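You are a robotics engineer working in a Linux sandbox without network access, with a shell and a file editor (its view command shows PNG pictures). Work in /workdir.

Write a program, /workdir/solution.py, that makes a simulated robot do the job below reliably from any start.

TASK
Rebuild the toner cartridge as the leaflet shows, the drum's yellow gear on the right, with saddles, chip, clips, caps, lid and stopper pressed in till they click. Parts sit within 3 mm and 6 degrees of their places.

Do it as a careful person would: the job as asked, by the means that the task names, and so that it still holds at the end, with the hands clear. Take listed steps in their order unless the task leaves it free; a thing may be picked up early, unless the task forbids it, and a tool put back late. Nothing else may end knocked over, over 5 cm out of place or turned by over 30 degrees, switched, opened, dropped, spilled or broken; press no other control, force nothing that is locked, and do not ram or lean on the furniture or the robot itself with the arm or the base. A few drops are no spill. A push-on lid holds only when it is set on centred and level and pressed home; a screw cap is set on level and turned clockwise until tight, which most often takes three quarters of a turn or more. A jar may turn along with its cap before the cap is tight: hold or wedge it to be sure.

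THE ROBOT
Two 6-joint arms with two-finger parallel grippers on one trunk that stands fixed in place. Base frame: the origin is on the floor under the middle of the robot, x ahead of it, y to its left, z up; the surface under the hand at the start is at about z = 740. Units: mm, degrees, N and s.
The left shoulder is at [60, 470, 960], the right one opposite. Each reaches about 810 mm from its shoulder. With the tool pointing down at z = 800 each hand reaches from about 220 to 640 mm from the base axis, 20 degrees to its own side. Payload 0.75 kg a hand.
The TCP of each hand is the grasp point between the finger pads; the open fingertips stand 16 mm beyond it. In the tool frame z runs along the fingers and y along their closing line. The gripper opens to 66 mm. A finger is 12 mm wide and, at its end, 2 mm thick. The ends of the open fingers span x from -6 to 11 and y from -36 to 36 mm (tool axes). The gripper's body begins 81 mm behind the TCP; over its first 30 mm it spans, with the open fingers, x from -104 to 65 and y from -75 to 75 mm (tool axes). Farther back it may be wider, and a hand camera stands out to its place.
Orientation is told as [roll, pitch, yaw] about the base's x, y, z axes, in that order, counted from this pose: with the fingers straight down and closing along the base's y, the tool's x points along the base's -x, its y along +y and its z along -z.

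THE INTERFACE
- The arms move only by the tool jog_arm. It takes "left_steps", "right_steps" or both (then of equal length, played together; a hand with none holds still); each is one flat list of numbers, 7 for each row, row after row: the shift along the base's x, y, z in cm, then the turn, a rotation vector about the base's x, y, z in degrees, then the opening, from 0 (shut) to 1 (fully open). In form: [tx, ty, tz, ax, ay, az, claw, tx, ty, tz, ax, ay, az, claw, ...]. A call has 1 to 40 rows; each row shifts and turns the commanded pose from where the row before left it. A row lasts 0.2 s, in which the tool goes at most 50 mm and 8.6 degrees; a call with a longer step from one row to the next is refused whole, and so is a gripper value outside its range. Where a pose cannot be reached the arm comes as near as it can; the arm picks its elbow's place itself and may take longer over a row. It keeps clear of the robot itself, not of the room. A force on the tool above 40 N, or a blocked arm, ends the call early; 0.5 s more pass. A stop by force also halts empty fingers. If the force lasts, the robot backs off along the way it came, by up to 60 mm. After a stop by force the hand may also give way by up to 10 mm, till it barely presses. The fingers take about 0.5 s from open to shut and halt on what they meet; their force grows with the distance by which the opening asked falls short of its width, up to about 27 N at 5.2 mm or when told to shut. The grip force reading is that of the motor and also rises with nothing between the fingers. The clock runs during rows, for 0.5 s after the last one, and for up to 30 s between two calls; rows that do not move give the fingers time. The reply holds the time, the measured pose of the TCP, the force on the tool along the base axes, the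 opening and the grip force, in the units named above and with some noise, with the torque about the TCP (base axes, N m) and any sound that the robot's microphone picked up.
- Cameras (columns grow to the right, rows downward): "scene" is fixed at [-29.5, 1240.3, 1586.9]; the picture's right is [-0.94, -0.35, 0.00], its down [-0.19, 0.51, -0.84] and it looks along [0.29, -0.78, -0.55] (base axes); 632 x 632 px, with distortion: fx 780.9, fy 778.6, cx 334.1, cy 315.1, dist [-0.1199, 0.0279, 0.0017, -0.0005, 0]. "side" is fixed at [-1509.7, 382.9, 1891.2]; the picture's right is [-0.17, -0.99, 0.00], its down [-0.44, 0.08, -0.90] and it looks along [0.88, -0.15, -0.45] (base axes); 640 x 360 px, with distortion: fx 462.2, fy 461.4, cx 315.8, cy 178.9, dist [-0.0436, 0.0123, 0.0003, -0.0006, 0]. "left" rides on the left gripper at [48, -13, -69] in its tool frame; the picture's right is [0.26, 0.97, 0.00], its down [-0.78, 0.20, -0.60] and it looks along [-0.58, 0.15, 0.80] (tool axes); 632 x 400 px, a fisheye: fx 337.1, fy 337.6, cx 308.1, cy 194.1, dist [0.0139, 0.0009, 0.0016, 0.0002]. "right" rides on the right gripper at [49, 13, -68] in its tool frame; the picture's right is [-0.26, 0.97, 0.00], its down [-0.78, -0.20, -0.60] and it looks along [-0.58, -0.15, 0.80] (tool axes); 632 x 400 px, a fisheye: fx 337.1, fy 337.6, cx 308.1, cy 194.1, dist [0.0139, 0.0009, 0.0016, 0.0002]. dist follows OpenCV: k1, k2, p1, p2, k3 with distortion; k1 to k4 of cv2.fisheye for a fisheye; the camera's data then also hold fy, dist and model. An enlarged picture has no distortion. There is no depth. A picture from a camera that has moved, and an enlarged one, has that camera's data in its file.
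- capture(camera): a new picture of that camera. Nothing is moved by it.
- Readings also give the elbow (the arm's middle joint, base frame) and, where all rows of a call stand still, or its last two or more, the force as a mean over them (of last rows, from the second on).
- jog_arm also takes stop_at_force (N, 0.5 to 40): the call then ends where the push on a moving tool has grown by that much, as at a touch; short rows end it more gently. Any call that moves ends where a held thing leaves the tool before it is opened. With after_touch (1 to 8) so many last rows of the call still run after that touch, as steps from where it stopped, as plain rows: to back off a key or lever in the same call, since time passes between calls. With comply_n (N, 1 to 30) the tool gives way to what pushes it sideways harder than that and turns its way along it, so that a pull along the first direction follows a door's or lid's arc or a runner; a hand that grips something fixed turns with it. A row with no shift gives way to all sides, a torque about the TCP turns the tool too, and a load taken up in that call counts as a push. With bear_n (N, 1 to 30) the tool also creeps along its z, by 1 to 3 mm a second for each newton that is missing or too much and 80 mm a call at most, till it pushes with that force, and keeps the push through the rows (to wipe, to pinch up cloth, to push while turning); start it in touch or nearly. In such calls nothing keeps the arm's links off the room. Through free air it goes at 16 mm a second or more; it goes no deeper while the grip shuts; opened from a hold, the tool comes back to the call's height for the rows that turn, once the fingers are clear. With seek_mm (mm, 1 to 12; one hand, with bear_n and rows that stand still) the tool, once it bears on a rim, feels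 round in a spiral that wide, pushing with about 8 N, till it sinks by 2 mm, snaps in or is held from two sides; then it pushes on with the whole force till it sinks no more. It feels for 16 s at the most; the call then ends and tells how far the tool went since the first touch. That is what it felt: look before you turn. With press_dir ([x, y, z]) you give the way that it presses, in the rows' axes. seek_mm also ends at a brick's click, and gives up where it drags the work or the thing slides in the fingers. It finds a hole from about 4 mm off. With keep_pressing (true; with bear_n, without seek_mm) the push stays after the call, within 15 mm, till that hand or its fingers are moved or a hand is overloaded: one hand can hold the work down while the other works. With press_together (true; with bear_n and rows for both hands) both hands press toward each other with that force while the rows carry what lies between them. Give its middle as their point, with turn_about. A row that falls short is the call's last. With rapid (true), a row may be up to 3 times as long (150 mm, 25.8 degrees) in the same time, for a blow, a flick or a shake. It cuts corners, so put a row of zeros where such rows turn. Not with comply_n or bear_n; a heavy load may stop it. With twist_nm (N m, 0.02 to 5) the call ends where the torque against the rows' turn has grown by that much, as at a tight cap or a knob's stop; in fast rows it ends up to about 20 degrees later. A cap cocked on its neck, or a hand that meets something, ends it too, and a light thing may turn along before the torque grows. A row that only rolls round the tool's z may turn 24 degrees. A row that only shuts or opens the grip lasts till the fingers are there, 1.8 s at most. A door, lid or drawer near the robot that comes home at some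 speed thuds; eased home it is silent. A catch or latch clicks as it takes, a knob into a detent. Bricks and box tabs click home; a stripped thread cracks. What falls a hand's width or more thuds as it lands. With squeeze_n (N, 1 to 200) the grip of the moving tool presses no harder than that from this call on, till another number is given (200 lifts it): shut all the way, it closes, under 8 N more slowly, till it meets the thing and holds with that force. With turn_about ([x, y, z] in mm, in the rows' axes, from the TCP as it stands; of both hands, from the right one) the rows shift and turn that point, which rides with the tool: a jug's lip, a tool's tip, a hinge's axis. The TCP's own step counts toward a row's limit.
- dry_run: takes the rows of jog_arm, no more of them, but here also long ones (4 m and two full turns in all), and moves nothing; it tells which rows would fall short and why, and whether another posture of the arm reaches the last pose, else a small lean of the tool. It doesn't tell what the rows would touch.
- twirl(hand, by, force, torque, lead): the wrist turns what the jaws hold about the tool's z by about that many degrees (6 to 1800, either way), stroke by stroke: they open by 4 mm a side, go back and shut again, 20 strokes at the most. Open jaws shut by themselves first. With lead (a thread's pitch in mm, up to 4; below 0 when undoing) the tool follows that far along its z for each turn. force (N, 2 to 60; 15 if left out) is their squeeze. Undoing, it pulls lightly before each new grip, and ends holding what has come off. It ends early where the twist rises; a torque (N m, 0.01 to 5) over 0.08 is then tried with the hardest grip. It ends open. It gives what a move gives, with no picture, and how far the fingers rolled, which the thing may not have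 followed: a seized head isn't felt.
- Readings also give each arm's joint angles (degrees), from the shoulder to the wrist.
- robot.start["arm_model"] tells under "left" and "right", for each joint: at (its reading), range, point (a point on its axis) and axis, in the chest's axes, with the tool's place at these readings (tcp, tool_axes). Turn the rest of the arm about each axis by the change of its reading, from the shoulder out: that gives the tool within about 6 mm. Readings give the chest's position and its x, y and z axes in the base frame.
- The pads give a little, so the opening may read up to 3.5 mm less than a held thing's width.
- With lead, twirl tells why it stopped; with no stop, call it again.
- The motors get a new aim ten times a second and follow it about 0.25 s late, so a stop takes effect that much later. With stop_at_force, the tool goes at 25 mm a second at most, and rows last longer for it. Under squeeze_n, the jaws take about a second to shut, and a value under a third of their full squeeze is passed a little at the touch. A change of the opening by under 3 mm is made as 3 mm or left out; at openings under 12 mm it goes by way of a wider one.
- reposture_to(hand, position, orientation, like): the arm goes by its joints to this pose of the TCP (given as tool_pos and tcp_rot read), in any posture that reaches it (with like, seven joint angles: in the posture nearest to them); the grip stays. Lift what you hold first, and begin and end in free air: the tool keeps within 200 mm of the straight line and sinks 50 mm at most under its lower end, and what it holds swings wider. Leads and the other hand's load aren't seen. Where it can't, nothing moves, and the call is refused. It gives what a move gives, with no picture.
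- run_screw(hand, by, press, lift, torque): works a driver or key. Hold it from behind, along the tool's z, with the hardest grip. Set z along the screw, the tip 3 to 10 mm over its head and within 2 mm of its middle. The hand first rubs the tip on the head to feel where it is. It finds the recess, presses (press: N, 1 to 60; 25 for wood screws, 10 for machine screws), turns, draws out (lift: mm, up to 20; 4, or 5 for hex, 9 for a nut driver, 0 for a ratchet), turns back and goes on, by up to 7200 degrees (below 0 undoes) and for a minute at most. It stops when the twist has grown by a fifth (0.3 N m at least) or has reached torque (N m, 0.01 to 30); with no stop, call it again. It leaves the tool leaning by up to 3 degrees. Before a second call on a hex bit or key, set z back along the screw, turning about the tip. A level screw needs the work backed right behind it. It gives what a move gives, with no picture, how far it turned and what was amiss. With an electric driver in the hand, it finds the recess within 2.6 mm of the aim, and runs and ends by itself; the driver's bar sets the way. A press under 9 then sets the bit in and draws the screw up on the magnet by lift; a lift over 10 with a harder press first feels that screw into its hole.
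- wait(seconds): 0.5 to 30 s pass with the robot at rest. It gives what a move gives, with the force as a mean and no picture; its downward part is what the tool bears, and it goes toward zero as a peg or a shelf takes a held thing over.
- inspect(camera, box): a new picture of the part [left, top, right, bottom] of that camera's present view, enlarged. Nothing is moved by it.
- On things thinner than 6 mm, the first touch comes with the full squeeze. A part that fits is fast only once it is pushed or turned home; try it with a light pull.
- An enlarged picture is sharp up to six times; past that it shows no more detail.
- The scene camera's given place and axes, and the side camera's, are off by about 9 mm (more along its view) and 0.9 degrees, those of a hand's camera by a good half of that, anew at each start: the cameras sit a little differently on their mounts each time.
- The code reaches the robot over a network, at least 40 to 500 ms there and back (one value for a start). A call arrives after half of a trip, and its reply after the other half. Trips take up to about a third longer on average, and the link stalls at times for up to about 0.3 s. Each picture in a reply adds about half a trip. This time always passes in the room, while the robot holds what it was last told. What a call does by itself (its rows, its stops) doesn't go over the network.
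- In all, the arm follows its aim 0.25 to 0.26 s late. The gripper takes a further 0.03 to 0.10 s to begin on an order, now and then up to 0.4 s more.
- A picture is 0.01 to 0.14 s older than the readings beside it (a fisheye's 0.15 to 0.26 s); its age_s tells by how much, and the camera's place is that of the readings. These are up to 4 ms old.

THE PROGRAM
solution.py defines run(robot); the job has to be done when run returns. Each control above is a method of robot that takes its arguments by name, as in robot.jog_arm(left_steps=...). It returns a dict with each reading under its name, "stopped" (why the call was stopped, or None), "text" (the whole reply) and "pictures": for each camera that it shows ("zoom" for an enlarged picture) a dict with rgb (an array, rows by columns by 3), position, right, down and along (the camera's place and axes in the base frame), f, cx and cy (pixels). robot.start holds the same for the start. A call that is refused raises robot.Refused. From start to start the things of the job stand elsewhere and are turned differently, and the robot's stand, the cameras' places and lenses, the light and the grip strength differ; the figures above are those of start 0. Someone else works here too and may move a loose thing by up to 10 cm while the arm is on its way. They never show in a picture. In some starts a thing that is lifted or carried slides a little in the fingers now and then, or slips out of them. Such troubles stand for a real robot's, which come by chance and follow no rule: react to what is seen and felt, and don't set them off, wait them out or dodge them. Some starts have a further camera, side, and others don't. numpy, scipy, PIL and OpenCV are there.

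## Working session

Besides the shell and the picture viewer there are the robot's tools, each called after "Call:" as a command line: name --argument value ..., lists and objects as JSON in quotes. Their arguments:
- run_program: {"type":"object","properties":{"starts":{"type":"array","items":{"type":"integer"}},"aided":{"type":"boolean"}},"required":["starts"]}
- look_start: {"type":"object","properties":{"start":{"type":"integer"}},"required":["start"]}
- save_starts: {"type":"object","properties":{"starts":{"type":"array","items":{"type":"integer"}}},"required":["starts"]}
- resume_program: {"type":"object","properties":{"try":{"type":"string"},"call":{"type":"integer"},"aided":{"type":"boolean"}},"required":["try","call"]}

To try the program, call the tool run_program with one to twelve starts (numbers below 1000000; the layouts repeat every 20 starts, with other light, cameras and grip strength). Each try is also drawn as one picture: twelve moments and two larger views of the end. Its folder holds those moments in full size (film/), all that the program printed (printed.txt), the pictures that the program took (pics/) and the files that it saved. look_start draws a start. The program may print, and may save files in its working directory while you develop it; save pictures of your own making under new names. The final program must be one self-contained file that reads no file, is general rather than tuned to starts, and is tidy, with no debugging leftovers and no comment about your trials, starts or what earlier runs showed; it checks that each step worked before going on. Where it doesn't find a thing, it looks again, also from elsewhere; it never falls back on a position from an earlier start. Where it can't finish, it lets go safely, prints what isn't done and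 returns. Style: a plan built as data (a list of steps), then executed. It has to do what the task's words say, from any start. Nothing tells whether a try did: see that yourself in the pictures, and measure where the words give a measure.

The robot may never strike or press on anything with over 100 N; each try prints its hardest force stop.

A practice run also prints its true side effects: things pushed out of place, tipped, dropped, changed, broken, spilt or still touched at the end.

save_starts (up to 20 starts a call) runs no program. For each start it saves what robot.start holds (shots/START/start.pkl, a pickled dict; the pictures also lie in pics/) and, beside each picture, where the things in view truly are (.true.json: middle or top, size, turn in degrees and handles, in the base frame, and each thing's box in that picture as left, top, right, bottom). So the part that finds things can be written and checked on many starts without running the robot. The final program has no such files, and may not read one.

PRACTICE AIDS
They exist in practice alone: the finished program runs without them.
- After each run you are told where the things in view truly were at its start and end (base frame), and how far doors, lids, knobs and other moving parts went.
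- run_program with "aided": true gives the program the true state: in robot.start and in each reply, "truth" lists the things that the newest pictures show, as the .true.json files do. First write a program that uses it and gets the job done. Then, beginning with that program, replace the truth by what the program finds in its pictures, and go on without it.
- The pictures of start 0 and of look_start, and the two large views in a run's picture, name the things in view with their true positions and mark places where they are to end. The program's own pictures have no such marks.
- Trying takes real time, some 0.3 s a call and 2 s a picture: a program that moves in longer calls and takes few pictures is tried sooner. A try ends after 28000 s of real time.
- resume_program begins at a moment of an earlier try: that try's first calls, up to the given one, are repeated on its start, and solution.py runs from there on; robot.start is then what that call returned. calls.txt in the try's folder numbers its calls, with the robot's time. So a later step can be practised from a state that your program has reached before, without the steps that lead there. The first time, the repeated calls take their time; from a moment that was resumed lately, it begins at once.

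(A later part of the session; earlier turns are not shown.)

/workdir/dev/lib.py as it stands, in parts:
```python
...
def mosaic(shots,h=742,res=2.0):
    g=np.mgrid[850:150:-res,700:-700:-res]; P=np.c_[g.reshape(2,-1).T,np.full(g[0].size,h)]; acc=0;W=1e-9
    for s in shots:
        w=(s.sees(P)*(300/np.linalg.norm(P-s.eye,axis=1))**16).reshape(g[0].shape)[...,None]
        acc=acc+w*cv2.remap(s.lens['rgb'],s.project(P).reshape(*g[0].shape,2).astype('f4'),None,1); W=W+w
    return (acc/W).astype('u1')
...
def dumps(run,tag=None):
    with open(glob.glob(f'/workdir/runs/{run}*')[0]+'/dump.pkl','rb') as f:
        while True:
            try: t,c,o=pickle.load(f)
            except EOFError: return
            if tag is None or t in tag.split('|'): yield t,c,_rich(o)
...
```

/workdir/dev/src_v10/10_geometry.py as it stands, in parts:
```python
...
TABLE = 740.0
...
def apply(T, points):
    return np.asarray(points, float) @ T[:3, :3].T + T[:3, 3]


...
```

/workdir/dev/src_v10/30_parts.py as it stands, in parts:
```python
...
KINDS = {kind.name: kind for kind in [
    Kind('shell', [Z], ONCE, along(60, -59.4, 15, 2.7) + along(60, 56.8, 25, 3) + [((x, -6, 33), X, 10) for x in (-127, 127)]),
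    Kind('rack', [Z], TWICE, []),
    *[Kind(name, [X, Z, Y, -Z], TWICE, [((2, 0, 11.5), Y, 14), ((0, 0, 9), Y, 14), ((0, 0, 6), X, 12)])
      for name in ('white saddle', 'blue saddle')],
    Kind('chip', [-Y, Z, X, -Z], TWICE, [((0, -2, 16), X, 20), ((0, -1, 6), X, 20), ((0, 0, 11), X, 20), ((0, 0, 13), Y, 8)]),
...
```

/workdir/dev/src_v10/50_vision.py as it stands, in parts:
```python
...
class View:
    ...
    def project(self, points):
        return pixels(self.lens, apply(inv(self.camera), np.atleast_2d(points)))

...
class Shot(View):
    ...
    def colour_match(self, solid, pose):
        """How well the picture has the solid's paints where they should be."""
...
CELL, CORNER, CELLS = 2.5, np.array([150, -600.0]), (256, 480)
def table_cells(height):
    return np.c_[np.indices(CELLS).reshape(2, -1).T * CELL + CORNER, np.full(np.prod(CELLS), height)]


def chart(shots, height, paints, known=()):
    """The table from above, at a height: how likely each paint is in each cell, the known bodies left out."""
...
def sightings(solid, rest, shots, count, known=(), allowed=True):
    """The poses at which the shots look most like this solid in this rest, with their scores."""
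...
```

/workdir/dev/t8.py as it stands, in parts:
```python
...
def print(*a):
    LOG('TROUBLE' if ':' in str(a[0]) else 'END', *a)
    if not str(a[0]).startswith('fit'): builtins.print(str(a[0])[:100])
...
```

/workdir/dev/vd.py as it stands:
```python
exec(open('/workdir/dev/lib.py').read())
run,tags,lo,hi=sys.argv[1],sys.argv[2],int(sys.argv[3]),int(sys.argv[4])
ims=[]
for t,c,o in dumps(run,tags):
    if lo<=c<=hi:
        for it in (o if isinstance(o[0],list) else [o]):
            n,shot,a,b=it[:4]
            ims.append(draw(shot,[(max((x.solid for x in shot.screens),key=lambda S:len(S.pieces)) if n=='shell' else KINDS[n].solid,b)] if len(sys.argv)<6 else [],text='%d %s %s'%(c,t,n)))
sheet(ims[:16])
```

View /workdir/runs/053_start114/film.png

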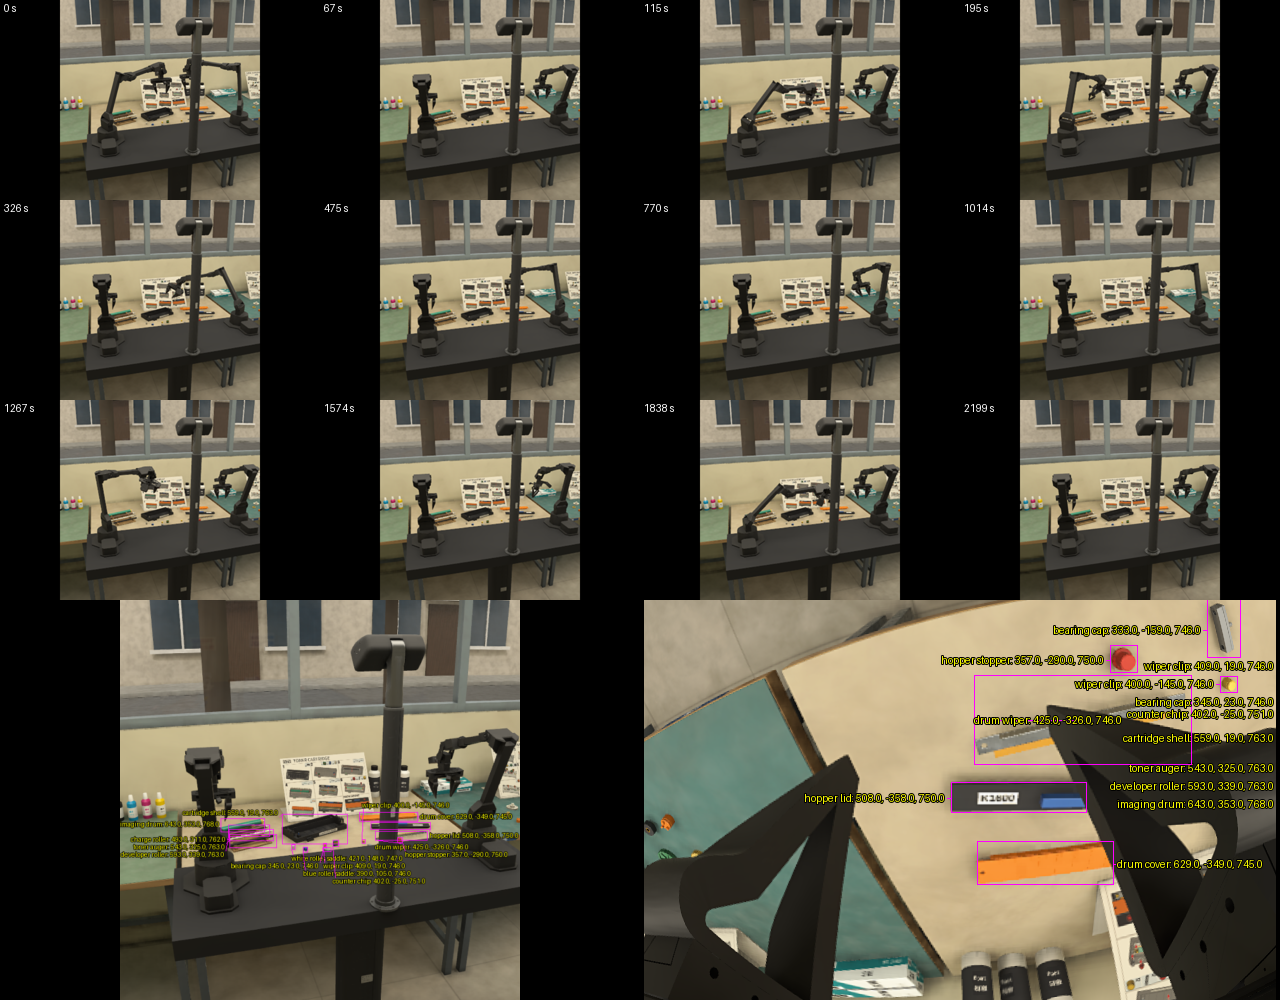

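```bash
cd /workdir; export OMP_NUM_THREADS=1 OPENBLAS_NUM_THREADS=1; cat dev/src/50_vision*; cat dev/lib.py; python3 dev/vd.py 053_start114 recognise 126 136
```

```text
# ---------------------------------------------------------------- seeing

# How each paint looks in a light of middling strength.
PAINTS = {
    'table': (208, 186, 152), 'shade': (156, 138, 110), 'floor': (135, 122, 106), 'wood': (197, 160, 114),
    'black': (74, 70, 67), 'white': (255, 248, 235), 'grey': (188, 183, 175), 'blue': (95, 124, 174),
    'green': (90, 135, 92), 'teal': (66, 166, 133), 'yellow': (235, 208, 100), 'amber': (226, 179, 110),
    'orange': (245, 147, 63), 'red': (213, 90, 76), 'brown': (120, 96, 77),
}


def tone(rgb):
    """Brightness, red over green and green over blue, as logarithms."""
    return np.log(rgb + 3).astype('f4') @ np.array([(1 / 3, 1, 0), (1 / 3, -1, 1), (1 / 3, 0, -1)], 'f4')


def exposed(paint, light):
    """How a paint comes out in a picture: what is too bright washes out."""
    rgb = light * PAINTS[paint]
    return np.minimum(rgb + (255 - rgb) * np.clip(rgb.max(-1, keepdims=True) / 232 - 1.1, 0, 1), 255)


def strictness(paint):
    """The matrix that measures a difference of tone by how much that paint's varies; a sheen makes strong colours pale."""
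    rgb = np.array(PAINTS[paint], float)
    sheen = (tone(rgb + 25) - tone(rgb)) * (0, 1, 1)
    return np.linalg.cholesky(inv(np.diag((0.28, 0.07, 0.08)) ** 2 + np.outer(sheen, sheen))).astype('f4')


def lighting(rgb):
    """The light's strength and colour over a picture, judged by the bare table in it."""
    level, cast = rgb[..., 2:] / PAINTS['table'][2], np.ones(3)
    for tolerance in (0.15, 0.08, 0.05):
        bare = (np.abs(tone(rgb) - tone(exposed('table', level * cast)))[..., 1:] < tolerance).all(2) & (level[..., 0] > 0.55)
        plain = bare & (rgb.max(2) < 250)
        if plain.sum() > 60:
            cast = np.median((rgb / level.clip(0.1))[plain], 0) / PAINTS['table']
    usual = np.median(level[bare]) if bare.sum() > 60 else 1.0
    weight, total = (cv2.GaussianBlur(bare * values, (0, 0), 4) for values in (1.0, level[..., 0] - usual))
    return (usual + total / (weight + 0.05))[..., None] * cast


def shrunk(image, times):
    return cv2.resize(image, None, fx=1 / times, fy=1 / times, interpolation=cv2.INTER_AREA)


def pixels(lens, local):
    """Where points given in a camera's frame show in its picture."""
    scale = 1 / np.maximum(local[:, 2], 1e-3)
    if lens.get('model') == 'fisheye':
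        radius = np.hypot(local[:, 0], local[:, 1]) + 1e-9
        angle = np.arctan2(radius, local[:, 2])
        scale = angle * np.polyval(np.r_[lens['dist'][::-1], 1], angle ** 2) / radius
    return local[:, :2] * scale[:, None] * [lens['f'], lens.get('fy', lens['f'])] + [lens['cx'], lens['cy']]


class View:
    """A camera at a pose, and the bodies that stand in its view."""

    def __init__(self, lens, camera, screens):
        self.lens, self.camera, self.screens = lens, camera, screens
        self.size = np.array(lens['rgb'].shape[1::-1])

    @property
    def eye(self):
        return self.camera[:3, 3]

    def project(self, points):
        return pixels(self.lens, apply(inv(self.camera), np.atleast_2d(points)))

    def scale(self, point):
        """Pixels to a millimetre at that point."""
        return np.linalg.norm(np.diff(self.project([point, point + self.camera[:3, 0]]), axis=0))

    def sees(self, points, subject=None):
        uv = self.project(points)
        seen = ((uv > 3) & (uv < self.size - 4)).all(1)
        for solid, pose, margin in self.screens:
            centre = apply(pose, solid.middle)
            if solid is not subject and seen.any() and in_line(self.eye, points[seen], centre, solid.radius + margin):
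                back = inv(pose)
                seen[seen] = ~solid.hides(apply(back, self.eye), apply(back, points[seen]), margin)
        return seen


class Shot(View):
    """A view and its picture."""

    @cached_property
    def image(self):
        return cv2.GaussianBlur(np.sqrt(self.lens['rgb'].astype('f4') / 255 + 0.01), (0, 0), 0.8)

    def edges(self, solid, pose, most):
        """The solid's edge points and directions that this picture should show, in the solid's frame."""
        points, along = solid.outline(apply(inv(pose), self.eye), most)
        seen = self.sees(apply(pose, points), solid)
        return points[seen], along[seen]

    def place(self, points, along, pose):
        """Pixels and normals in the picture of such edge points."""
        uv = self.project(apply(pose, points))
        return uv, unit(self.project(apply(pose, points + 0.05 * along)) - uv) @ [[0, 1], [-1, 0]]

    def offsets(self, uv, normals, reach):
        """How far along each normal the nearest clear edge lies, and how clear it is."""
        steps = np.arange(-reach - 1, reach + 2)
        profile = 0
        for aside in (-2, 0, 2):
            xy = ((uv + aside * normals @ [[0, 1], [-1, 0]])[:, None] + steps[:, None] * normals[:, None]).astype('f4')
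            profile = profile + cv2.remap(self.image, xy, None, cv2.INTER_LINEAR, borderMode=cv2.BORDER_REPLICATE) / 3
        slope = np.linalg.norm(profile[:, 2:] - profile[:, :-2], axis=2)
        before, here, after = slope[:, :-2], slope[:, 1:-1], slope[:, 2:]
        score = (here >= before) * (here > after) * (here > 0.012) * np.sqrt(here) * np.exp(-1.4 * (steps[2:-2] / reach) ** 2)
        best = np.arange(len(uv)), score.argmax(1)
        a, b, c = before[best], here[best], after[best]
        fine = np.clip(0.5 * (a - c) / np.minimum(a - 2 * b + c, -1e-9), -0.5, 0.5)
        return steps[2:-2][best[1]] + fine, (score[best] > 0) * b / (b + 0.036)

    def edge_maps(self, step):
        """Blurred maps, shrunk by step, of the edges that face each of eight directions."""
        small = cv2.GaussianBlur(shrunk(self.image, step), (0, 0), 0.6)
        gx, gy = cv2.Sobel(small, -1, 1, 0) / 4, cv2.Sobel(small, -1, 0, 1) / 4
        maps = []
        for angle in np.arange(8) * np.pi / 8:
            c, s = np.float32(np.cos(angle)), np.float32(np.sin(angle))
            g = np.maximum(np.linalg.norm(c * gx + s * gy, axis=2) - 1.5 * np.linalg.norm(c * gy - s * gx, axis=2), 0)
            maps.append(cv2.GaussianBlur(cv2.dilate(g / (g + 0.06), np.ones((3, 3))), (0, 0), 1.0))
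        return np.array(maps)

    @cached_property
    def paints(self):
        """For each paint, how likely it is at each pixel."""
        rgb, size = self.image ** 2 * 255, tuple(self.size)
        light, seen, odds = lighting(shrunk(rgb, 8)), tone(rgb), {}
        for name in PAINTS:
            off = seen - cv2.resize(tone(exposed(name, light)), size)
            off[..., 0] *= name != 'black' or off[..., 0] > 0
            odds[name] = (1 + (off @ strictness(name)) ** 2 @ np.ones(3, 'f4')) ** -4
        total = sum(odds.values())
        odds['steel'] = odds['grey'] + odds['white']
        odds['orange'] += odds['amber']
        return {name: (value / total).astype('f2') for name, value in odds.items()}

    def colour_match(self, solid, pose):
        """How well the picture has the solid's paints where they should be."""
        eye = apply(inv(pose), self.eye)
        shown = np.flatnonzero((unit(eye - solid.skin) * solid.normals).sum(1) > 0.4)
        shares = []
        for paint in set(solid.paints[shown]) - {None}:
            points = solid.skin[thinned(shown[solid.paints[shown] == paint], 150)]
            points = apply(pose, points[~solid.hides(eye, points)])
            u, v = self.project(points[self.sees(points, solid)]).round().astype(int).T
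            shares += [self.paints[paint][v, u].mean(dtype=float)] if len(u) > 3 else []
        return np.mean(shares) if shares else 0.0


def in_line(eye, points, centre, radius):
    rays = points - eye
    share = np.clip(rays @ (centre - eye) / (rays * rays).sum(1), 0, 1)
    return np.linalg.norm(eye + rays * share[:, None] - centre, axis=1).min() < radius


def moved_about(pose, pivot, step):
    return nudge(shift(pivot), step) @ shift(-pivot) @ pose


# A solid at a guessed pose, from which it may differ by about slack (mm and degrees along the axes).
Model = namedtuple('Model', 'solid pose slack axes', defaults=(np.eye(3),))
CAMERA_SLACK = (2, 2, 2, 0.4, 0.4, 0.4)


def edge_terms(shot, points, along, pose, reach, pivots):
    """For edge points of a posed solid: how they move across their edges with a step about each pivot, how far off
    the picture has them and how clearly, the width and the noise of that search, and their weight."""
    world = apply(pose, points)
    uv, normals = shot.place(points, along, pose)
    scale = shot.scale(world.mean(0))
    noise = 0.5 + 0.1 * scale
    span = int(np.clip(reach * scale, 2 * noise + 2, 30))
    off, clear = shot.offsets(uv, normals, span)
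    pull = np.stack([((shot.project(world + 0.01 * e) - uv) * normals).sum(1) * 100 for e in np.eye(3)], 1)
    return ([np.c_[pull, np.radians(np.cross(world - pivot, pull))] for pivot in pivots],
            np.c_[off, clear, np.tile([span / 4, noise, 8 / np.sqrt(len(off))], (len(off), 1))])


def fit_all(models, shots, reach, loose=False):
    """Draw the models' edges onto those in the shots, from up to reach mm off; if loose, the cameras after the first
    may be a little off too. Returns each model's pose and the share of its edges that was found."""
    centre = apply(models[0].pose, models[0].solid.middle)
    starts = [m.pose @ shift(m.solid.middle) for m in models] + [shift(centre)] * len(shots)
    slacks = [m.slack for m in models] + [np.array(CAMERA_SLACK) * (1 if loose and k else 1e-3) for k in range(len(shots))]
    weigh = block_diag(*[np.kron(np.eye(2), axes.T) / np.asarray(slack, float)[:, None]
                         for axes, slack in zip([m.axes for m in models] + [np.eye(3)] * len(shots), slacks)])
    places, pairs = list(starts), list(product(range(len(models)), range(len(shots))))
    cameras = [len(models) + [tuple(other.eye) for other in shots].index(tuple(shot.eye)) for shot in shots]
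    for stage, share in enumerate((1, 0.8, 0.6, 0.4, 0.25, 0.15, 0.1, 0.1)):
        terms = []
        poses = {(m, k): shift(centre) @ inv(places[cameras[k]]) @ places[m] @ shift(-models[m].solid.middle) for m, k in pairs}
        if stage in (0, 4):
            edges = {(m, k): shots[k].edges(models[m].solid, poses[m, k], 900) for m, k in pairs}
        for (m, k), (points, along) in edges.items():
            if len(points) >= 20:
                pulls, rest = edge_terms(shots[k], points, along, poses[m, k], reach * share, [places[m][:3, 3], centre])
                J = np.zeros((len(points), len(places), 6))
                J[:, m], J[:, cameras[k]] = pulls[0], -pulls[1]
                terms.append(np.c_[J.reshape(len(J), -1), rest, np.full(len(J), m)])
        if not terms:
            return [(m.pose, 0.0) for m in models]
        terms = np.concatenate(terms)
        J, (off, clear, width, noise, weight, owner) = terms[:, :-6], terms[:, -6:].T
        back = weigh @ np.ravel([step_between(place, start) for place, start in zip(places, starts)])
        step = np.zeros(len(back))
        for _ in range(5):
            w = clear * weight / noise ** 2 / (1 + ((off - J @ step) / width) ** 2) / 4
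            step = np.linalg.solve((J.T * w) @ J + weigh.T @ weigh, (J.T * w) @ off + weigh.T @ back)
        places = [nudge(place, s) for place, s in zip(places, step.reshape(-1, 6))]
    found = (np.abs(off - J @ step) < noise + 0.2) * np.minimum(2 * clear, 1) * weight
    return [(place @ shift(-model.solid.middle), found[owner == m].sum() / (weight[owner == m].sum() + 1e-9))
            for m, (model, place) in enumerate(zip(models, places))]


def fit(solid, pose, shots, slack, reach):
    return fit_all([Model(solid, pose, slack)], shots, reach)[0]


def distance(solid, a, b):
    """How far apart a solid's corners are, on average, at two poses."""
    return np.linalg.norm(apply(a - b, solid.corners), axis=1).mean()


def best_fit(model, guesses, shots, reach):
    """The best of the fits from the model's own pose and from other guesses: by the share and the number of the edges
    that were found, by the colours, and by how near it stays to the model's pose."""
    def merit(pose, found):
        shown = sum(len(shot.edges(model.solid, pose, 900)[0]) for shot in shots)
        colours = np.mean([shot.colour_match(model.solid, pose) for shot in shots])
        return found + 0.1 * np.log(shown + 1) + 0.25 * colours - min(0.012 * distance(model.solid, pose, model.pose), 0.08)

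    fits = [fit_all([model._replace(pose=pose)], shots, reach)[0] for pose in [model.pose, *guesses]]
    LOG('      fits', np.array([found for _, found in fits]))
    return max(fits, key=lambda result: merit(*result)) if len(fits) > 1 else fits[0]


def slide(solid, guesses, shot, reach, normal=Z):
    """Shift each guessed pose by up to reach mm in a plane to where its edges match best; the best come first."""
    shown, _ = shot.edges(solid, guesses[0], 100)
    scale = min(shot.scale(apply(guesses[0], shown.mean(0) if len(shown) else solid.middle)), 30)
    step = max(2, round(scale * (2.0 if solid.radius > 50 else 0.8)))
    span = int(np.ceil(reach * scale / step))
    maps = shot.edge_maps(step)
    windows = np.lib.stride_tricks.sliding_window_view(
        np.pad(maps, ((0, 0), (span, span), (span, span)), constant_values=0.15), (2 * span + 1,) * 2, (1, 2))
    results = []
    for pose in guesses:
        points, along = shot.edges(solid, pose, 150 + int(solid.radius))
        if len(points) >= 20:
            uv, normals = shot.place(points, along, pose)
            facing = np.round(np.arctan2(normals[:, 1], normals[:, 0]) / (np.pi / 8)).astype(int) % 8
            u, v = np.minimum(uv // step, np.array(maps.shape[:0:-1]) - 1).astype(int).T
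            match = windows[facing, v, u].mean(0)
            wanted = (np.array(np.unravel_index(match.argmax(), match.shape))[::-1] - span) * step
            centre = apply(pose, points.mean(0))
            pull = (shot.project(centre + np.eye(3)) - shot.project(centre)).T
            results.append((match.max(), shift(np.linalg.solve(np.r_[pull, [normal]], np.r_[wanted, 0])) @ pose))
    return [pose for _, pose in sorted(results, key=lambda result: -result[0])]


CELL, CORNER, CELLS = 2.5, np.array([150, -600.0]), (256, 480)


def table_cells(height):
    return np.c_[np.indices(CELLS).reshape(2, -1).T * CELL + CORNER, np.full(np.prod(CELLS), height)]


def chart(shots, height, paints, known=()):
    """The table from above, at a height: how likely each paint is in each cell, the known bodies left out."""
    cells = table_cells(height)
    sums, weights = np.zeros((len(paints), *CELLS), 'f4'), np.full(CELLS, 1e-6, 'f4')
    for shot in shots:
        free = np.ones(shot.size[::-1], 'f4')
        for solid, pose, _ in known:
            uv = shot.project(apply(pose, solid.probes))
            u, v = uv[((uv >= 0) & (uv < shot.size)).all(1)].astype(int).T
            free[v, u] = 0
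        free = cv2.erode(free, np.ones((7, 7)))
        coarse = cells.reshape(*CELLS, 3)[2::4, 2::4]
        seen = shot.sees(coarse.reshape(-1, 3)).reshape(coarse.shape[:2]).astype('u1')
        nearness = (300 / np.linalg.norm(coarse - shot.eye, axis=2)) ** 6
        weight = (cv2.erode(seen, np.ones((3, 3))) * nearness).repeat(4, 0).repeat(4, 1)
        uv = shot.project(cells).reshape(*CELLS, 2).astype('f4')
        sums += np.array([cv2.remap(shot.paints[name] * free, uv, None, cv2.INTER_LINEAR) for name in paints]) * weight
        weights += weight
    return dict(zip(paints, sums / (weights + 0.01)))


def table_edge(shots):
    """The x along which the pictures change most: the table's front edge."""
    xs = np.arange(178, 340, 2.0)
    points = np.array([(x, y, TABLE) for x in xs for y in range(-440, 441, 8)])
    change, count = 0, 1e-6
    for shot in shots:
        sides = (shot.project(points + X * d).reshape(len(xs), -1, 2).astype('f4') for d in (-4, 4))
        before, behind = (cv2.remap(shot.image, uv, None, cv2.INTER_LINEAR) for uv in sides)
        seen = shot.sees(points).reshape(len(xs), -1)
        change += (seen * np.minimum(np.linalg.norm(before - behind, axis=2), 0.15)).sum(1)
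        count += seen.sum(1)
    return xs[np.argmax(change / count)]


def sightings(solid, rest, shots, count, known=(), allowed=True):
    """The poses at which the shots look most like this solid in this rest, with their scores."""
    eye = apply(inv(rest), Z * 1e4)
    top = np.flatnonzero(((solid.normals @ rest[2, :3]) > 0.6) & solid.paints.astype(bool))
    top = top[~solid.hides(eye, solid.skin[top])]
    points, paints = apply(rest, solid.skin[top]), solid.paints[top]
    names, areas = np.unique(paints, return_counts=True)
    shares = areas ** 0.3 / (areas ** 0.3).sum()
    samples = [(name, p[:2], share / min(area, 40)) for name, area, share in zip(names, areas, shares)
               for p in points[paints == name][np.random.default_rng(0).permutation(area)[:40]]]
    half = np.abs(apply(rest, solid.corners)[:, :2]).max(0) + 9
    samples += [(names[areas.argmax()], half * (s, k)[::order], -1 / 40)
                for s in np.linspace(-1, 1, 10) for k in (-1, 1) for order in (1, -1)]
    pad = int(np.linalg.norm(half) / CELL) + 2
    maps = {name: np.pad(m, pad) for name, m in chart(shots, points[:, 2].mean() - 2, names, known).items()}
    best, yaws = np.full(CELLS, -1.0, 'f4'), np.zeros(CELLS)
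    for yaw in np.arange(0, 360, np.clip(400 / solid.radius, 3, 45)):
        score, R = np.zeros(CELLS, 'f4'), turn(Z * yaw)[:2, :2]
        for name, point, weight in samples:
            i, j = (R @ point / CELL).round().astype(int) + pad
            score += np.float32(weight) * maps[name][i:i + CELLS[0], j:j + CELLS[1]]
        yaws[score > best] = yaw
        best = np.maximum(best, score)
    found, best = [], np.where(allowed, best, -1)
    for _ in range(count):
        i, j = np.unravel_index(best.argmax(), CELLS)
        found.append((best[i, j], shift(*(CORNER + CELL * np.array([i, j])), 0) @ turn(Z * yaws[i, j]) @ rest))
        cv2.circle(best, (int(j), int(i)), int(min(half.max(), 40) / CELL), -1, -1)
    return found
import glob as _g, os as _o
for _f in sorted(_g.glob('/workdir/dev/src/*.py')): exec(compile(open(_f).read(),_f,'exec'))
import json,pickle,glob,time,sys
from PIL import Image, ImageDraw
np.set_printoptions(precision=2,suppress=True,linewidth=170)
def LOG(*a): print(*[round(float(x),2) if isinstance(x,(float,np.floating)) else x for x in a])
def survey_shots(run): return [Shot(l,c,[Body(FINGER,p,m) for p,m in sc]) for l,c,sc in pickle.load(open(f'/workdir/runs/{run}/survey.pkl','rb'))]
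def truth(start): return json.load(open(f'/workdir/shots/{start%20}/pics/000_scene.true.json'))['things']
def mosaic(shots,h=742,res=2.0):
    g=np.mgrid[850:150:-res,700:-700:-res]; P=np.c_[g.reshape(2,-1).T,np.full(g[0].size,h)]; acc=0;W=1e-9
    for s in shots:
        w=(s.sees(P)*(300/np.linalg.norm(P-s.eye,axis=1))**16).reshape(g[0].shape)[...,None]
        acc=acc+w*cv2.remap(s.lens['rgb'],s.project(P).reshape(*g[0].shape,2).astype('f4'),None,1); W=W+w
    return (acc/W).astype('u1')
def DUMP(*a): pass
@cache
def solid_named(n):
    if isinstance(n,str): return KINDS[n].solid if n in KINDS else globals()[n]
    P=KINDS['shell'].solid.pieces
    for p in leaflet():
        if len(P)<n: P=P+[q._replace(a=apply(p.seat,q.a),b=apply(p.seat,q.b)) for q in p.solid.pieces]
    return Solid(P,1.5)
def _rich(o):
    if isinstance(o,dict) and o.get('shot'):
        return Shot({k:(cv2.imdecode(v,1) if k=='rgb' else v) for k,v in o['lens'].items()},o['camera'],[Body(solid_named(n),p,m) for n,p,m in o['screens']])
    return [_rich(x) for x in o] if isinstance(o,list) else o
def dumps(run,tag=None):
    with open(glob.glob(f'/workdir/runs/{run}*')[0]+'/dump.pkl','rb') as f:
        while True:
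            try: t,c,o=pickle.load(f)
            except EOFError: return
            if tag is None or t in tag.split('|'): yield t,c,_rich(o)
def draw(shot,items,size=420,gamma=.7,text=''):
    a=((shot.lens['rgb']/255.)**gamma*255).astype('u1'); k=size/a.shape[1]; a=cv2.resize(a,None,fx=k,fy=k,interpolation=cv2.INTER_AREA)
    for n,(S,T) in enumerate(items):
        if T is None: continue
        p,_=shot.edges(S,T,1500)
        if len(p):
            for x,y in (shot.project(apply(T,p))+.5)*k-.5: cv2.circle(a,(int(x*16),int(y*16)),8,[(255,0,0),(0,255,255),(255,0,255)][n%3],-1,cv2.LINE_AA,4)
    cv2.putText(a,text,(3,14),0,.45,(255,0,255)); return np.pad(a,((0,size-a.shape[0]),(0,0),(0,0)))
def sheet(ims,cols=4):
    ims=list(ims)
    while len(ims)%cols: ims.append(ims[0]*0)
    Image.fromarray(np.concatenate([np.concatenate(ims[k:k+cols],1) for k in range(0,len(ims),cols)])).save('/workdir/dev/m.png')
NAME={'cartridge shell':'shell','toner auger':'auger','imaging drum':'drum','drum wiper':'wiper','drum cover':'cover','white roller saddle':'white saddle','blue roller saddle':'blue saddle','wiper clip':'clip','bearing cap':'cap','counter chip':'chip','hopper lid':'lid','hopper stopper':'stopper'}
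def sub(f,a,b):
    f=glob.glob('/workdir/dev/src/'+f+'*')[0]; s=open(f).read(); assert s.count(a)==1,(f,a,s.count(a)); open(f,'w').write(s.replace(a,b))
def surveys():
    for d in sorted(glob.glob('/workdir/runs/*')):
        run=d.split('/')[-1]; st=int(run.split('start')[1])
        if _o.path.exists(d+'/survey.pkl'): yield run,st,survey_shots(run)
        elif _o.path.exists(d+'/dump.pkl') and (run[:3] in('021','023') or run>'035'):
            x=next(dumps(run,'survey'),None)
            if x: yield run,st,x[2]
def true_rest(t):
    k=KINDS[NAME.get(t['name'],t['name'])]; c=t['centre']
    rest=k.rests[0] if k.long or t['tilt']==0 and k.name in('clip','stopper') or t['tilt']==90 else k.rests[1]
    return k,(shift(0,0,16)@rest if k.rolls and c[2]>760 else rest)
def restore(run,call):
    """offline rig at a saved state; arms follow perfectly and record their paths"""
    g=globals(); keep={k:g[k] for k in('LOG','DUMP')}; exec(open('/workdir/dev/devlog.py').read(),g); g.update(keep)
    class R: start={}
    r,step=RESTORE(Hands,R(),open(glob.glob(f'/workdir/runs/{run}*')[0]+'/state%04d.pkl'%call,'rb').read()); r.paths=[]
    def follow(a,path,hold=False,trust=1): r.paths.append((a,[a.angles]+list(path))); a.reading=path[-1]-a.offset
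    for a in r.arms: a.follow=partial(follow,a)
    return r
def clearance_of(bodies,obst):
    return min(float(o.solid.depth(apply(inv(o.pose)@b.pose,b.solid.probes)).min()) for b in bodies for o in obst)
```

```bash
cd /workdir; cat dev/src/30_parts*; cat dev/t_s.py
```

```text
# ---------------------------------------------------------------- the things of the job
# Each is drawn as it sits in the cartridge: x to the right, y from the front to the back, z up.

def shell_pieces():
    def tower(x0, x1, y0, y1, front, back, knee, top):
        return prism(0, x0, x1, [(y0, 4), (y1, 4), (y1, knee), (y1 - back, top), (y0 + front, top), (y0, knee)])

    def pocket(x, y, half_x, half_y, wall, top):
        def section(middle, half, k):
            return [(middle + k * (half + out), z) for out, z in ((0, 4), (wall, 4), (wall, top), (1, top), (0, top - 1.6))]
        return ([prism(1, y - half_y - wall, y + half_y + wall, section(x, half_x, k)) for k in (-1, 1)]
                + [prism(0, x - half_x, x + half_x, section(y, half_y, k)) for k in (-1, 1)])

    end = [box(122, 132, -58.1, -37, 4, 21.8), tower(122, 132, -37, -21.3, 0, 2, 37, 40),
           box(122, 132, -21.3, -12.5, 4, 28), tower(122, 132, -12.5, 0.75, 2, 2, 37, 40),
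           box(122, 132, 0.75, 7.55, 4, 24), tower(122, 132, 7.55, 16.7, 2, 0, 37, 40),
           box(122, 132, 16.7, 20.1, 4, 30), box(129, 132, 20.1, 58.3, 4, 32),
           tower(117.4, 129, 22.1, 35.85, 0, 2.5, 20, 24), box(117.4, 129, 35.85, 42.6, 4, 13),
           tower(117.4, 129, 42.6, 55.25, 2.5, 0, 20, 24), box(105.85, 118.2, -54.7, -42.3, 4, 29.8),
           rod(2, 29.8, 41, 2.1, at=(112, -48.5), shiny=True), *pocket(108, -27.95, 6.25, 7.25, 2.6, 9)]
    end += [rod(2, 40, 47, 2.3, at=(127.5, y), taper=0.9) for y in (-28.9, 12.2)]
    end += [box(x - 0.5, x + 0.5, -58.1, 20.1, 4, 5) for x in (16.1, 48.3, 80.5)]
    rest = [box(-132, 132, -60.8, 58.3, 0.4, 4), box(-132, 132, -60.8, -58.1, 4, 21.8), box(-129, 129, 20.1, 22.1, 4, 32),
            box(-129, 129, 55.25, 58.3, 4, 32), box(-85.9, -53.8, -77.1, -60.8, 0.4, 4),
            *pocket(-69.85, -69.05, 10.3, 4.3, 3, 12)]
    return [p._replace(paint='black') for p in mirrored(end) + rest]


def saddle_pieces(paint):
    prong = prism(0, -6, 6, [(3.4, 9.5), (7, 9.5), (7, 15), (4.85, 15), (3.4, 12.9)], paint)
    return [box(-6, 6, -7, 7, 0, 9.5, paint), *mirrored([prong], 1)]


SHAPES = {
    'shell': shell_pieces(),
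    'rack': [box(-85, 85, -104, 104, 0, 4, 'wood'), *mirrored([box(63, 77, -100, 100, 4, 20)._replace(shiny=True)])],
    'white saddle': saddle_pieces('white'),
    'blue saddle': saddle_pieces('blue'),
    'chip': [box(-10, 10, -3.9, 3.9, 0, 22, 'green'), *mirrored(mirrored([box(1.5, 7.6, -4.05, -3.9, 11, 19.1)]), 1)],
    'charge roller': [rod(0, -100.7, 100.7, 6, 'black'), rod(0, -114, 114, 3, shiny=True)],
    'developer roller': [rod(0, -113, 113, 7, 'brown'), *mirrored([rod(0, 113, 121.2, 6.7, 'white')]),
                         rod(0, -131, 131, 3, shiny=True)],
    'drum': [rod(0, -113, 113, 12, 'teal'), rod(0, 113, 121.2, 11.6, 'yellow'), rod(0, -121.2, -113, 12, 'black'),
             rod(0, -131, 131, 4, shiny=True)],
    'auger': [rod(0, -112.5, 112.5, 4.6, 'white'), *mirrored([rod(0, 112.5, 115.5, 6.3, 'white')]),
              rod(0, -127, 127, 2.9, 'white')],
    'lid': [box(-128.6, 128.6, -16.2, 16.2, 0, 5, 'black'), box(-132, 132, -19, 19, 5, 9, 'black'),
            box(-32, 32, -7, 7, 9, 21, 'blue'), box(-102, -58, -8, 8, 9, 9.1, 'white'),
            rod(2, 9, 9.1, 12.5, at=(85, 0)), rod(2, 9.1, 9.2, 7.3, at=(85, 0))],
    'wiper': [box(-120, 120, -9, 9, 0, 2, 'steel'), box(-94.7, 94.7, -9, -7.4, 2, 12), box(-104, 104, 9, 17.8, 0, 1.9, 'amber'),
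              *mirrored([rod(2, 2, 2.1, 3.2, at=(112, 0))])],
    'stopper': [rod(2, 0, 6, 7, 'red'), rod(2, 6, 8.5, 11, 'red'), rod(2, 8.5, 20, 8, 'red'), rod(2, 20, 21, 8, 'red', taper=1)],
    'cap': [box(-6, 6, -26, 26, 0, 7.8, 'grey'), box(-5.7, 5.7, -25.7, 25.7, 7.8, 11.6, 'grey'),
            rod(2, 11.6, 18.5, 2.4, 'grey'), rod(2, 18.5, 20, 2.4, 'grey', taper=0.9),
            *mirrored([rod(2, -0.1, 0, 2.9, at=(0, 20.6))], 1)],
    'clip': [rod(2, 0, 9, 6.55, 'yellow'), rod(2, 9, 12, 6.45, 'yellow'), rod(2, 12, 13, 6.45, 'yellow', taper=1),
             rod(2, -0.1, 0, 2.8)],
    'cover': [box(-134, 134, -24, 24, 7, 9.5, 'orange'), *mirrored([box(-116, 116, 22, 24, 0, 7, 'orange')], 1),
              *mirrored([rod(2, 9.5, 9.6, 3.2, at=(127.5, 0))])],
}
RACK = 16.0


def upright(up):
    """The turn that brings a direction to the vertical."""
    up = unit(np.array(up, float))
    axis = np.cross(up, Z) if abs(up[2]) < 1 else X
    return turn(unit(axis) * np.degrees(np.arccos(up[2])))


def about(axis, step, through=(0, 0, 0)):
    return np.array([shift(through) @ turn(axis * a) @ shift(-np.array(through)) for a in np.arange(0, 360, step)])


class Kind:
    """What is known of a kind of thing.

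    ups: the directions that may point up where it lies, the likeliest first
    same: the turns that leave it as it was
    grips: where the fingers may meet it: (middle, closing direction, width)
    striking: whether it is large and dark or coloured enough not to be taken for a piece of the leaflet
    """

    def __init__(self, name, ups, same, grips, rolls=False):
        self.name, self.same, self.grips, self.rolls = name, same, grips, rolls
        self.long = max(np.ptp(np.r_[p.a, p.b], axis=0).max() for p in SHAPES[name]) > 100
        self.striking = self.long and SHAPES[name][0].paint != 'white'
        self.solid = Solid(SHAPES[name], 1.5 if self.long else 0.6)
        self.rests = [self.lying(upright(up)) for up in ups]
        self.rests += [shift(Z * RACK) @ self.rests[0]] if rolls else []

    def turnings(self, rest, step):
        """The rest turned about the vertical in such steps, without those that look alike."""
        alike = np.sum(self.same[:, :3, :3] @ rest[2, :3] @ rest[2, :3] > 0.999)
        return about(Z, step)[:max(1, round(360 / step / alike))] @ rest

    def alike(self, a, b):
        """Whether two poses are turned the same way, as far as it matters."""
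        return np.trace((inv(a) @ b @ self.same)[:, :3, :3], axis1=1, axis2=2).max() > 2.8

    def lying(self, R):
        """The pose, so turned, on the table with its middle over the origin."""
        middle = apply(R, self.solid.middle)
        return shift(-middle[0], -middle[1], TABLE - round(apply(R, self.solid.corners)[:, 2].min() * 2 - 0.4) / 2) @ R


def along(reach, y, z, width):
    return [((x, y, z), Y, width) for x in (0, -reach / 3, reach / 3, -2 * reach / 3, 2 * reach / 3, -reach, reach)]


def roller(name, width, reach, ends_alike=True):
    same = np.concatenate([about(X, 10) @ end for end in (TWICE if ends_alike else ONCE)])
    return Kind(name, [Z], same, along(reach, 0, 0, width), rolls=True)


ONCE, TWICE, ROUND = about(Z, 360), about(Z, 180), about(Z, 15)
KINDS = {kind.name: kind for kind in [
    Kind('shell', [Z], ONCE, along(60, -59.4, 15, 2.7) + along(60, 56.8, 25, 3) + [((x, -6, 33), X, 10) for x in (-127, 127)]),
    Kind('rack', [Z], TWICE, []),
    *[Kind(name, [X, Z, Y, -Z], TWICE, [((2, 0, 11.5), Y, 14), ((0, 0, 9), Y, 14), ((0, 0, 6), X, 12)])
      for name in ('white saddle', 'blue saddle')],
    Kind('chip', [-Y, Z, X, -Z], TWICE, [((0, -2, 16), X, 20), ((0, -1, 6), X, 20), ((0, 0, 11), X, 20), ((0, 0, 13), Y, 8)]),
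    roller('charge roller', 12, 51), roller('developer roller', 14, 51), roller('drum', 24, 51, False), roller('auger', 14, 90),
    Kind('lid', [Z], ONCE, along(21, 0, 17.5, 14) + along(90, 0, 7.5, 38)),
    Kind('wiper', [Z], ONCE, along(75, -8.2, 9.5, 1.6)),
    Kind('stopper', [Z, (1, 0, -0.25), -Z], ROUND, [((0, 0, 16), Y, 16), ((0, 0, 2), Y, 14)]),
    Kind('cap', [X, Z, Y, (0.8, 0, -0.6)], TWICE, [((0, 0, 7), Y, 52), ((0, 0, 7), X, 12)]),
    Kind('clip', [Z, X, -Z], ROUND, [((0, 0, 7), Y, 13)]),
    Kind('cover', [Z], TWICE, along(96, 0, 8, 48)),
]}
# The shell slides by any of its walls, but hangs level only from the middle of its divider.
HANGING_SHELL = Kind('shell', [Z], ONCE, along(9, 21.1, 28, 2.7))


class Part:
    """A thing of the job: where it belongs in the shell's frame, and where it was last seen.

    entry: how high above its seat it first meets what guides it there
    push: the most force in N with which it is pressed till it clicks; none for a part that is only laid in
    drop: how high above its seat it is let go, since the fingers have no room lower down
    button: where on it the fingertips may press, if not on the middle of its top
    """

    def __init__(self, kind, seat=(0, 0, 0), entry=0.0, push=0, drop=0.0, button=None):
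        self.kind, self.seat, self.entry, self.push, self.drop = KINDS[kind], shift(seat), entry, push, drop
        self.name, self.solid = kind, self.kind.solid
        self.button = shift(button or Z * self.solid.high[2])
        self.ends = np.array([self.solid.middle + X * k * self.solid.high[0] * self.kind.long for k in (-1, 1)])
        self.pose = None
        self.sure = self.fitted = False
        self.failed = []

    @property
    def middle(self):
        return apply(self.pose, self.solid.middle)

    @property
    def body(self):
        return Body(self.solid, self.pose)
exec(open('/workdir/dev/lib.py').read())
import sys
top=[]
def LOG(*a):
    if a[0]=='candidate': top.append(a)
runs=[d for d in sorted(glob.glob('/workdir/runs/04[4-9]*')+glob.glob('/workdir/runs/05*'))[::-1] if _o.path.exists(d+'/dump.pkl')]
if len(sys.argv)>2: runs=[d for d in runs if d.split('start')[1] in sys.argv[2:]]
for d in runs[int(sys.argv[1])::2]:
    run=d.split('/')[-1]; st=int(run.split('start')[1])
    x=next(dumps(run,'survey'),None)
    if not x: continue
    shots=x[2]; T={}
    for t in truth(st): T.setdefault(NAME.get(t['name'],t['name']),[]).append(np.array(t['centre']))
    r=Senses.__new__(Senses); r.arms=[]; r.parts=leaflet(); r.shell=Part('shell'); r.rack=Part('rack')
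    t=[t for t in truth(st) if 'shell' in t['name']][0]; r.shell.pose=shift(*t['centre'][:2],740)@turn(Z*t['yaw'])@shift(0,9.5,0)
    r.scan=lambda *a: shots; out=[]; t0=time.time()
    def examine(part):
        e=min((part.middle-c for c in T[part.name]),key=np.linalg.norm); ok=np.linalg.norm(e[:2])<14
        if not ok or abs(e[2])>(3 if part.kind.long else 8): out.append('%s %s %.2f %s'%(part.name,'HEIGHT' if ok else 'miss',top[-1][2],np.round(e).astype(int)))
        return ok
    r.examine=examine; r.survey()
    print(st,round(time.time()-t0),[p.name for p in r.parts if p.pose is None],' | '.join(out),flush=True)
```

View /workdir/dev/m.png

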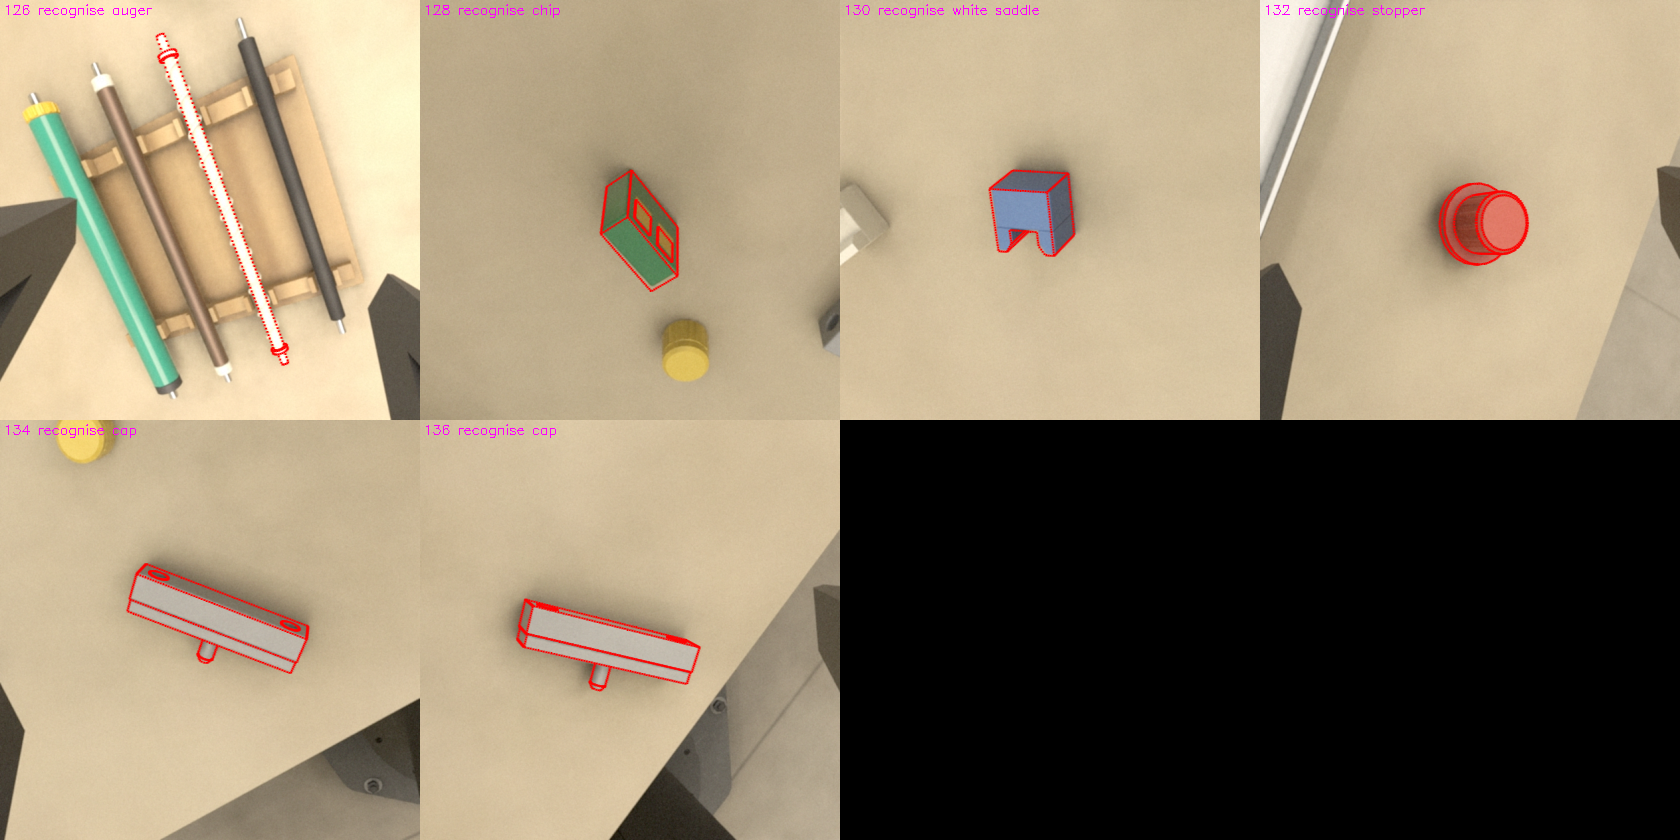

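```bash
cd /workdir; export OMP_NUM_THREADS=1 OPENBLAS_NUM_THREADS=1; cat > dev/t_w.py <<'E'
exec(open('/workdir/dev/lib.py').read())
t,c,shots=next(dumps('053_start114','survey'))
m=mosaic(shots,res=1.2)
Image.fromarray(m).save('/workdir/dev/m2.png')
ch=chart(shots,748,['white','blue','grey','table'])
for name in ('white saddle','blue saddle'):
    k=KINDS[name]
    for rest in k.rests[:2]:
        cells = table_cells(TABLE + 2).reshape(*CELLS, 3)
        allowed=(cells[...,0]>300)&(cells[...,0]<470)&(abs(cells[...,1])<220)
        print(name,[(round(float(s),2),apply(p,k.solid.middle).round()) for s,p in sightings(k.solid,rest,shots,4,(),allowed)])
for t,c,o in dumps('053_start114','recognise'):
    if 'saddle' in o[0]:
        name,shot,p0,p=o
        print(c,name,[shot.colour_match(KINDS[n].solid,p) for n in('white saddle','blue saddle')])
        u,v=shot.project(apply(p,KINDS[name].solid.middle))[0].astype(int); print(shot.lens['rgb'][v-8:v+8,u-8:u+8].reshape(-1,3).mean(0), shot.lens['rgb'][10:40,10:40].reshape(-1,3).mean(0))
E
python3 dev/t_w.py
```

```text
white saddle [(0.36, array([ 418., -218.,  746.])), (0.24, array([388.,  98., 746.])), (0.2, array([425., 145., 746.])), (0.08, array([398., 110., 746.]))]
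white saddle [(0.3, array([ 418., -218.,  748.])), (0.23, array([430., 142., 748.])), (0.23, array([388., 102., 748.])), (0.07, array([392.,  88., 748.]))]
blue saddle [(0.75, array([395.,  98., 746.])), (0.07, array([398., 112., 746.])), (0.05, array([380., 102., 746.])), (0.0, array([395., -22., 746.]))]
blue saddle [(0.82, array([395., 100., 748.])), (0.01, array([380.,  98., 748.])), (0.0, array([398., -22., 748.])), (0.0, array([405., -38., 748.]))]
130 white saddle [np.float64(0.0025962426001767077), np.float64(0.9697750964796686)]
[ 94.15 118.96 161.19] [188.7  165.1  124.77]
```

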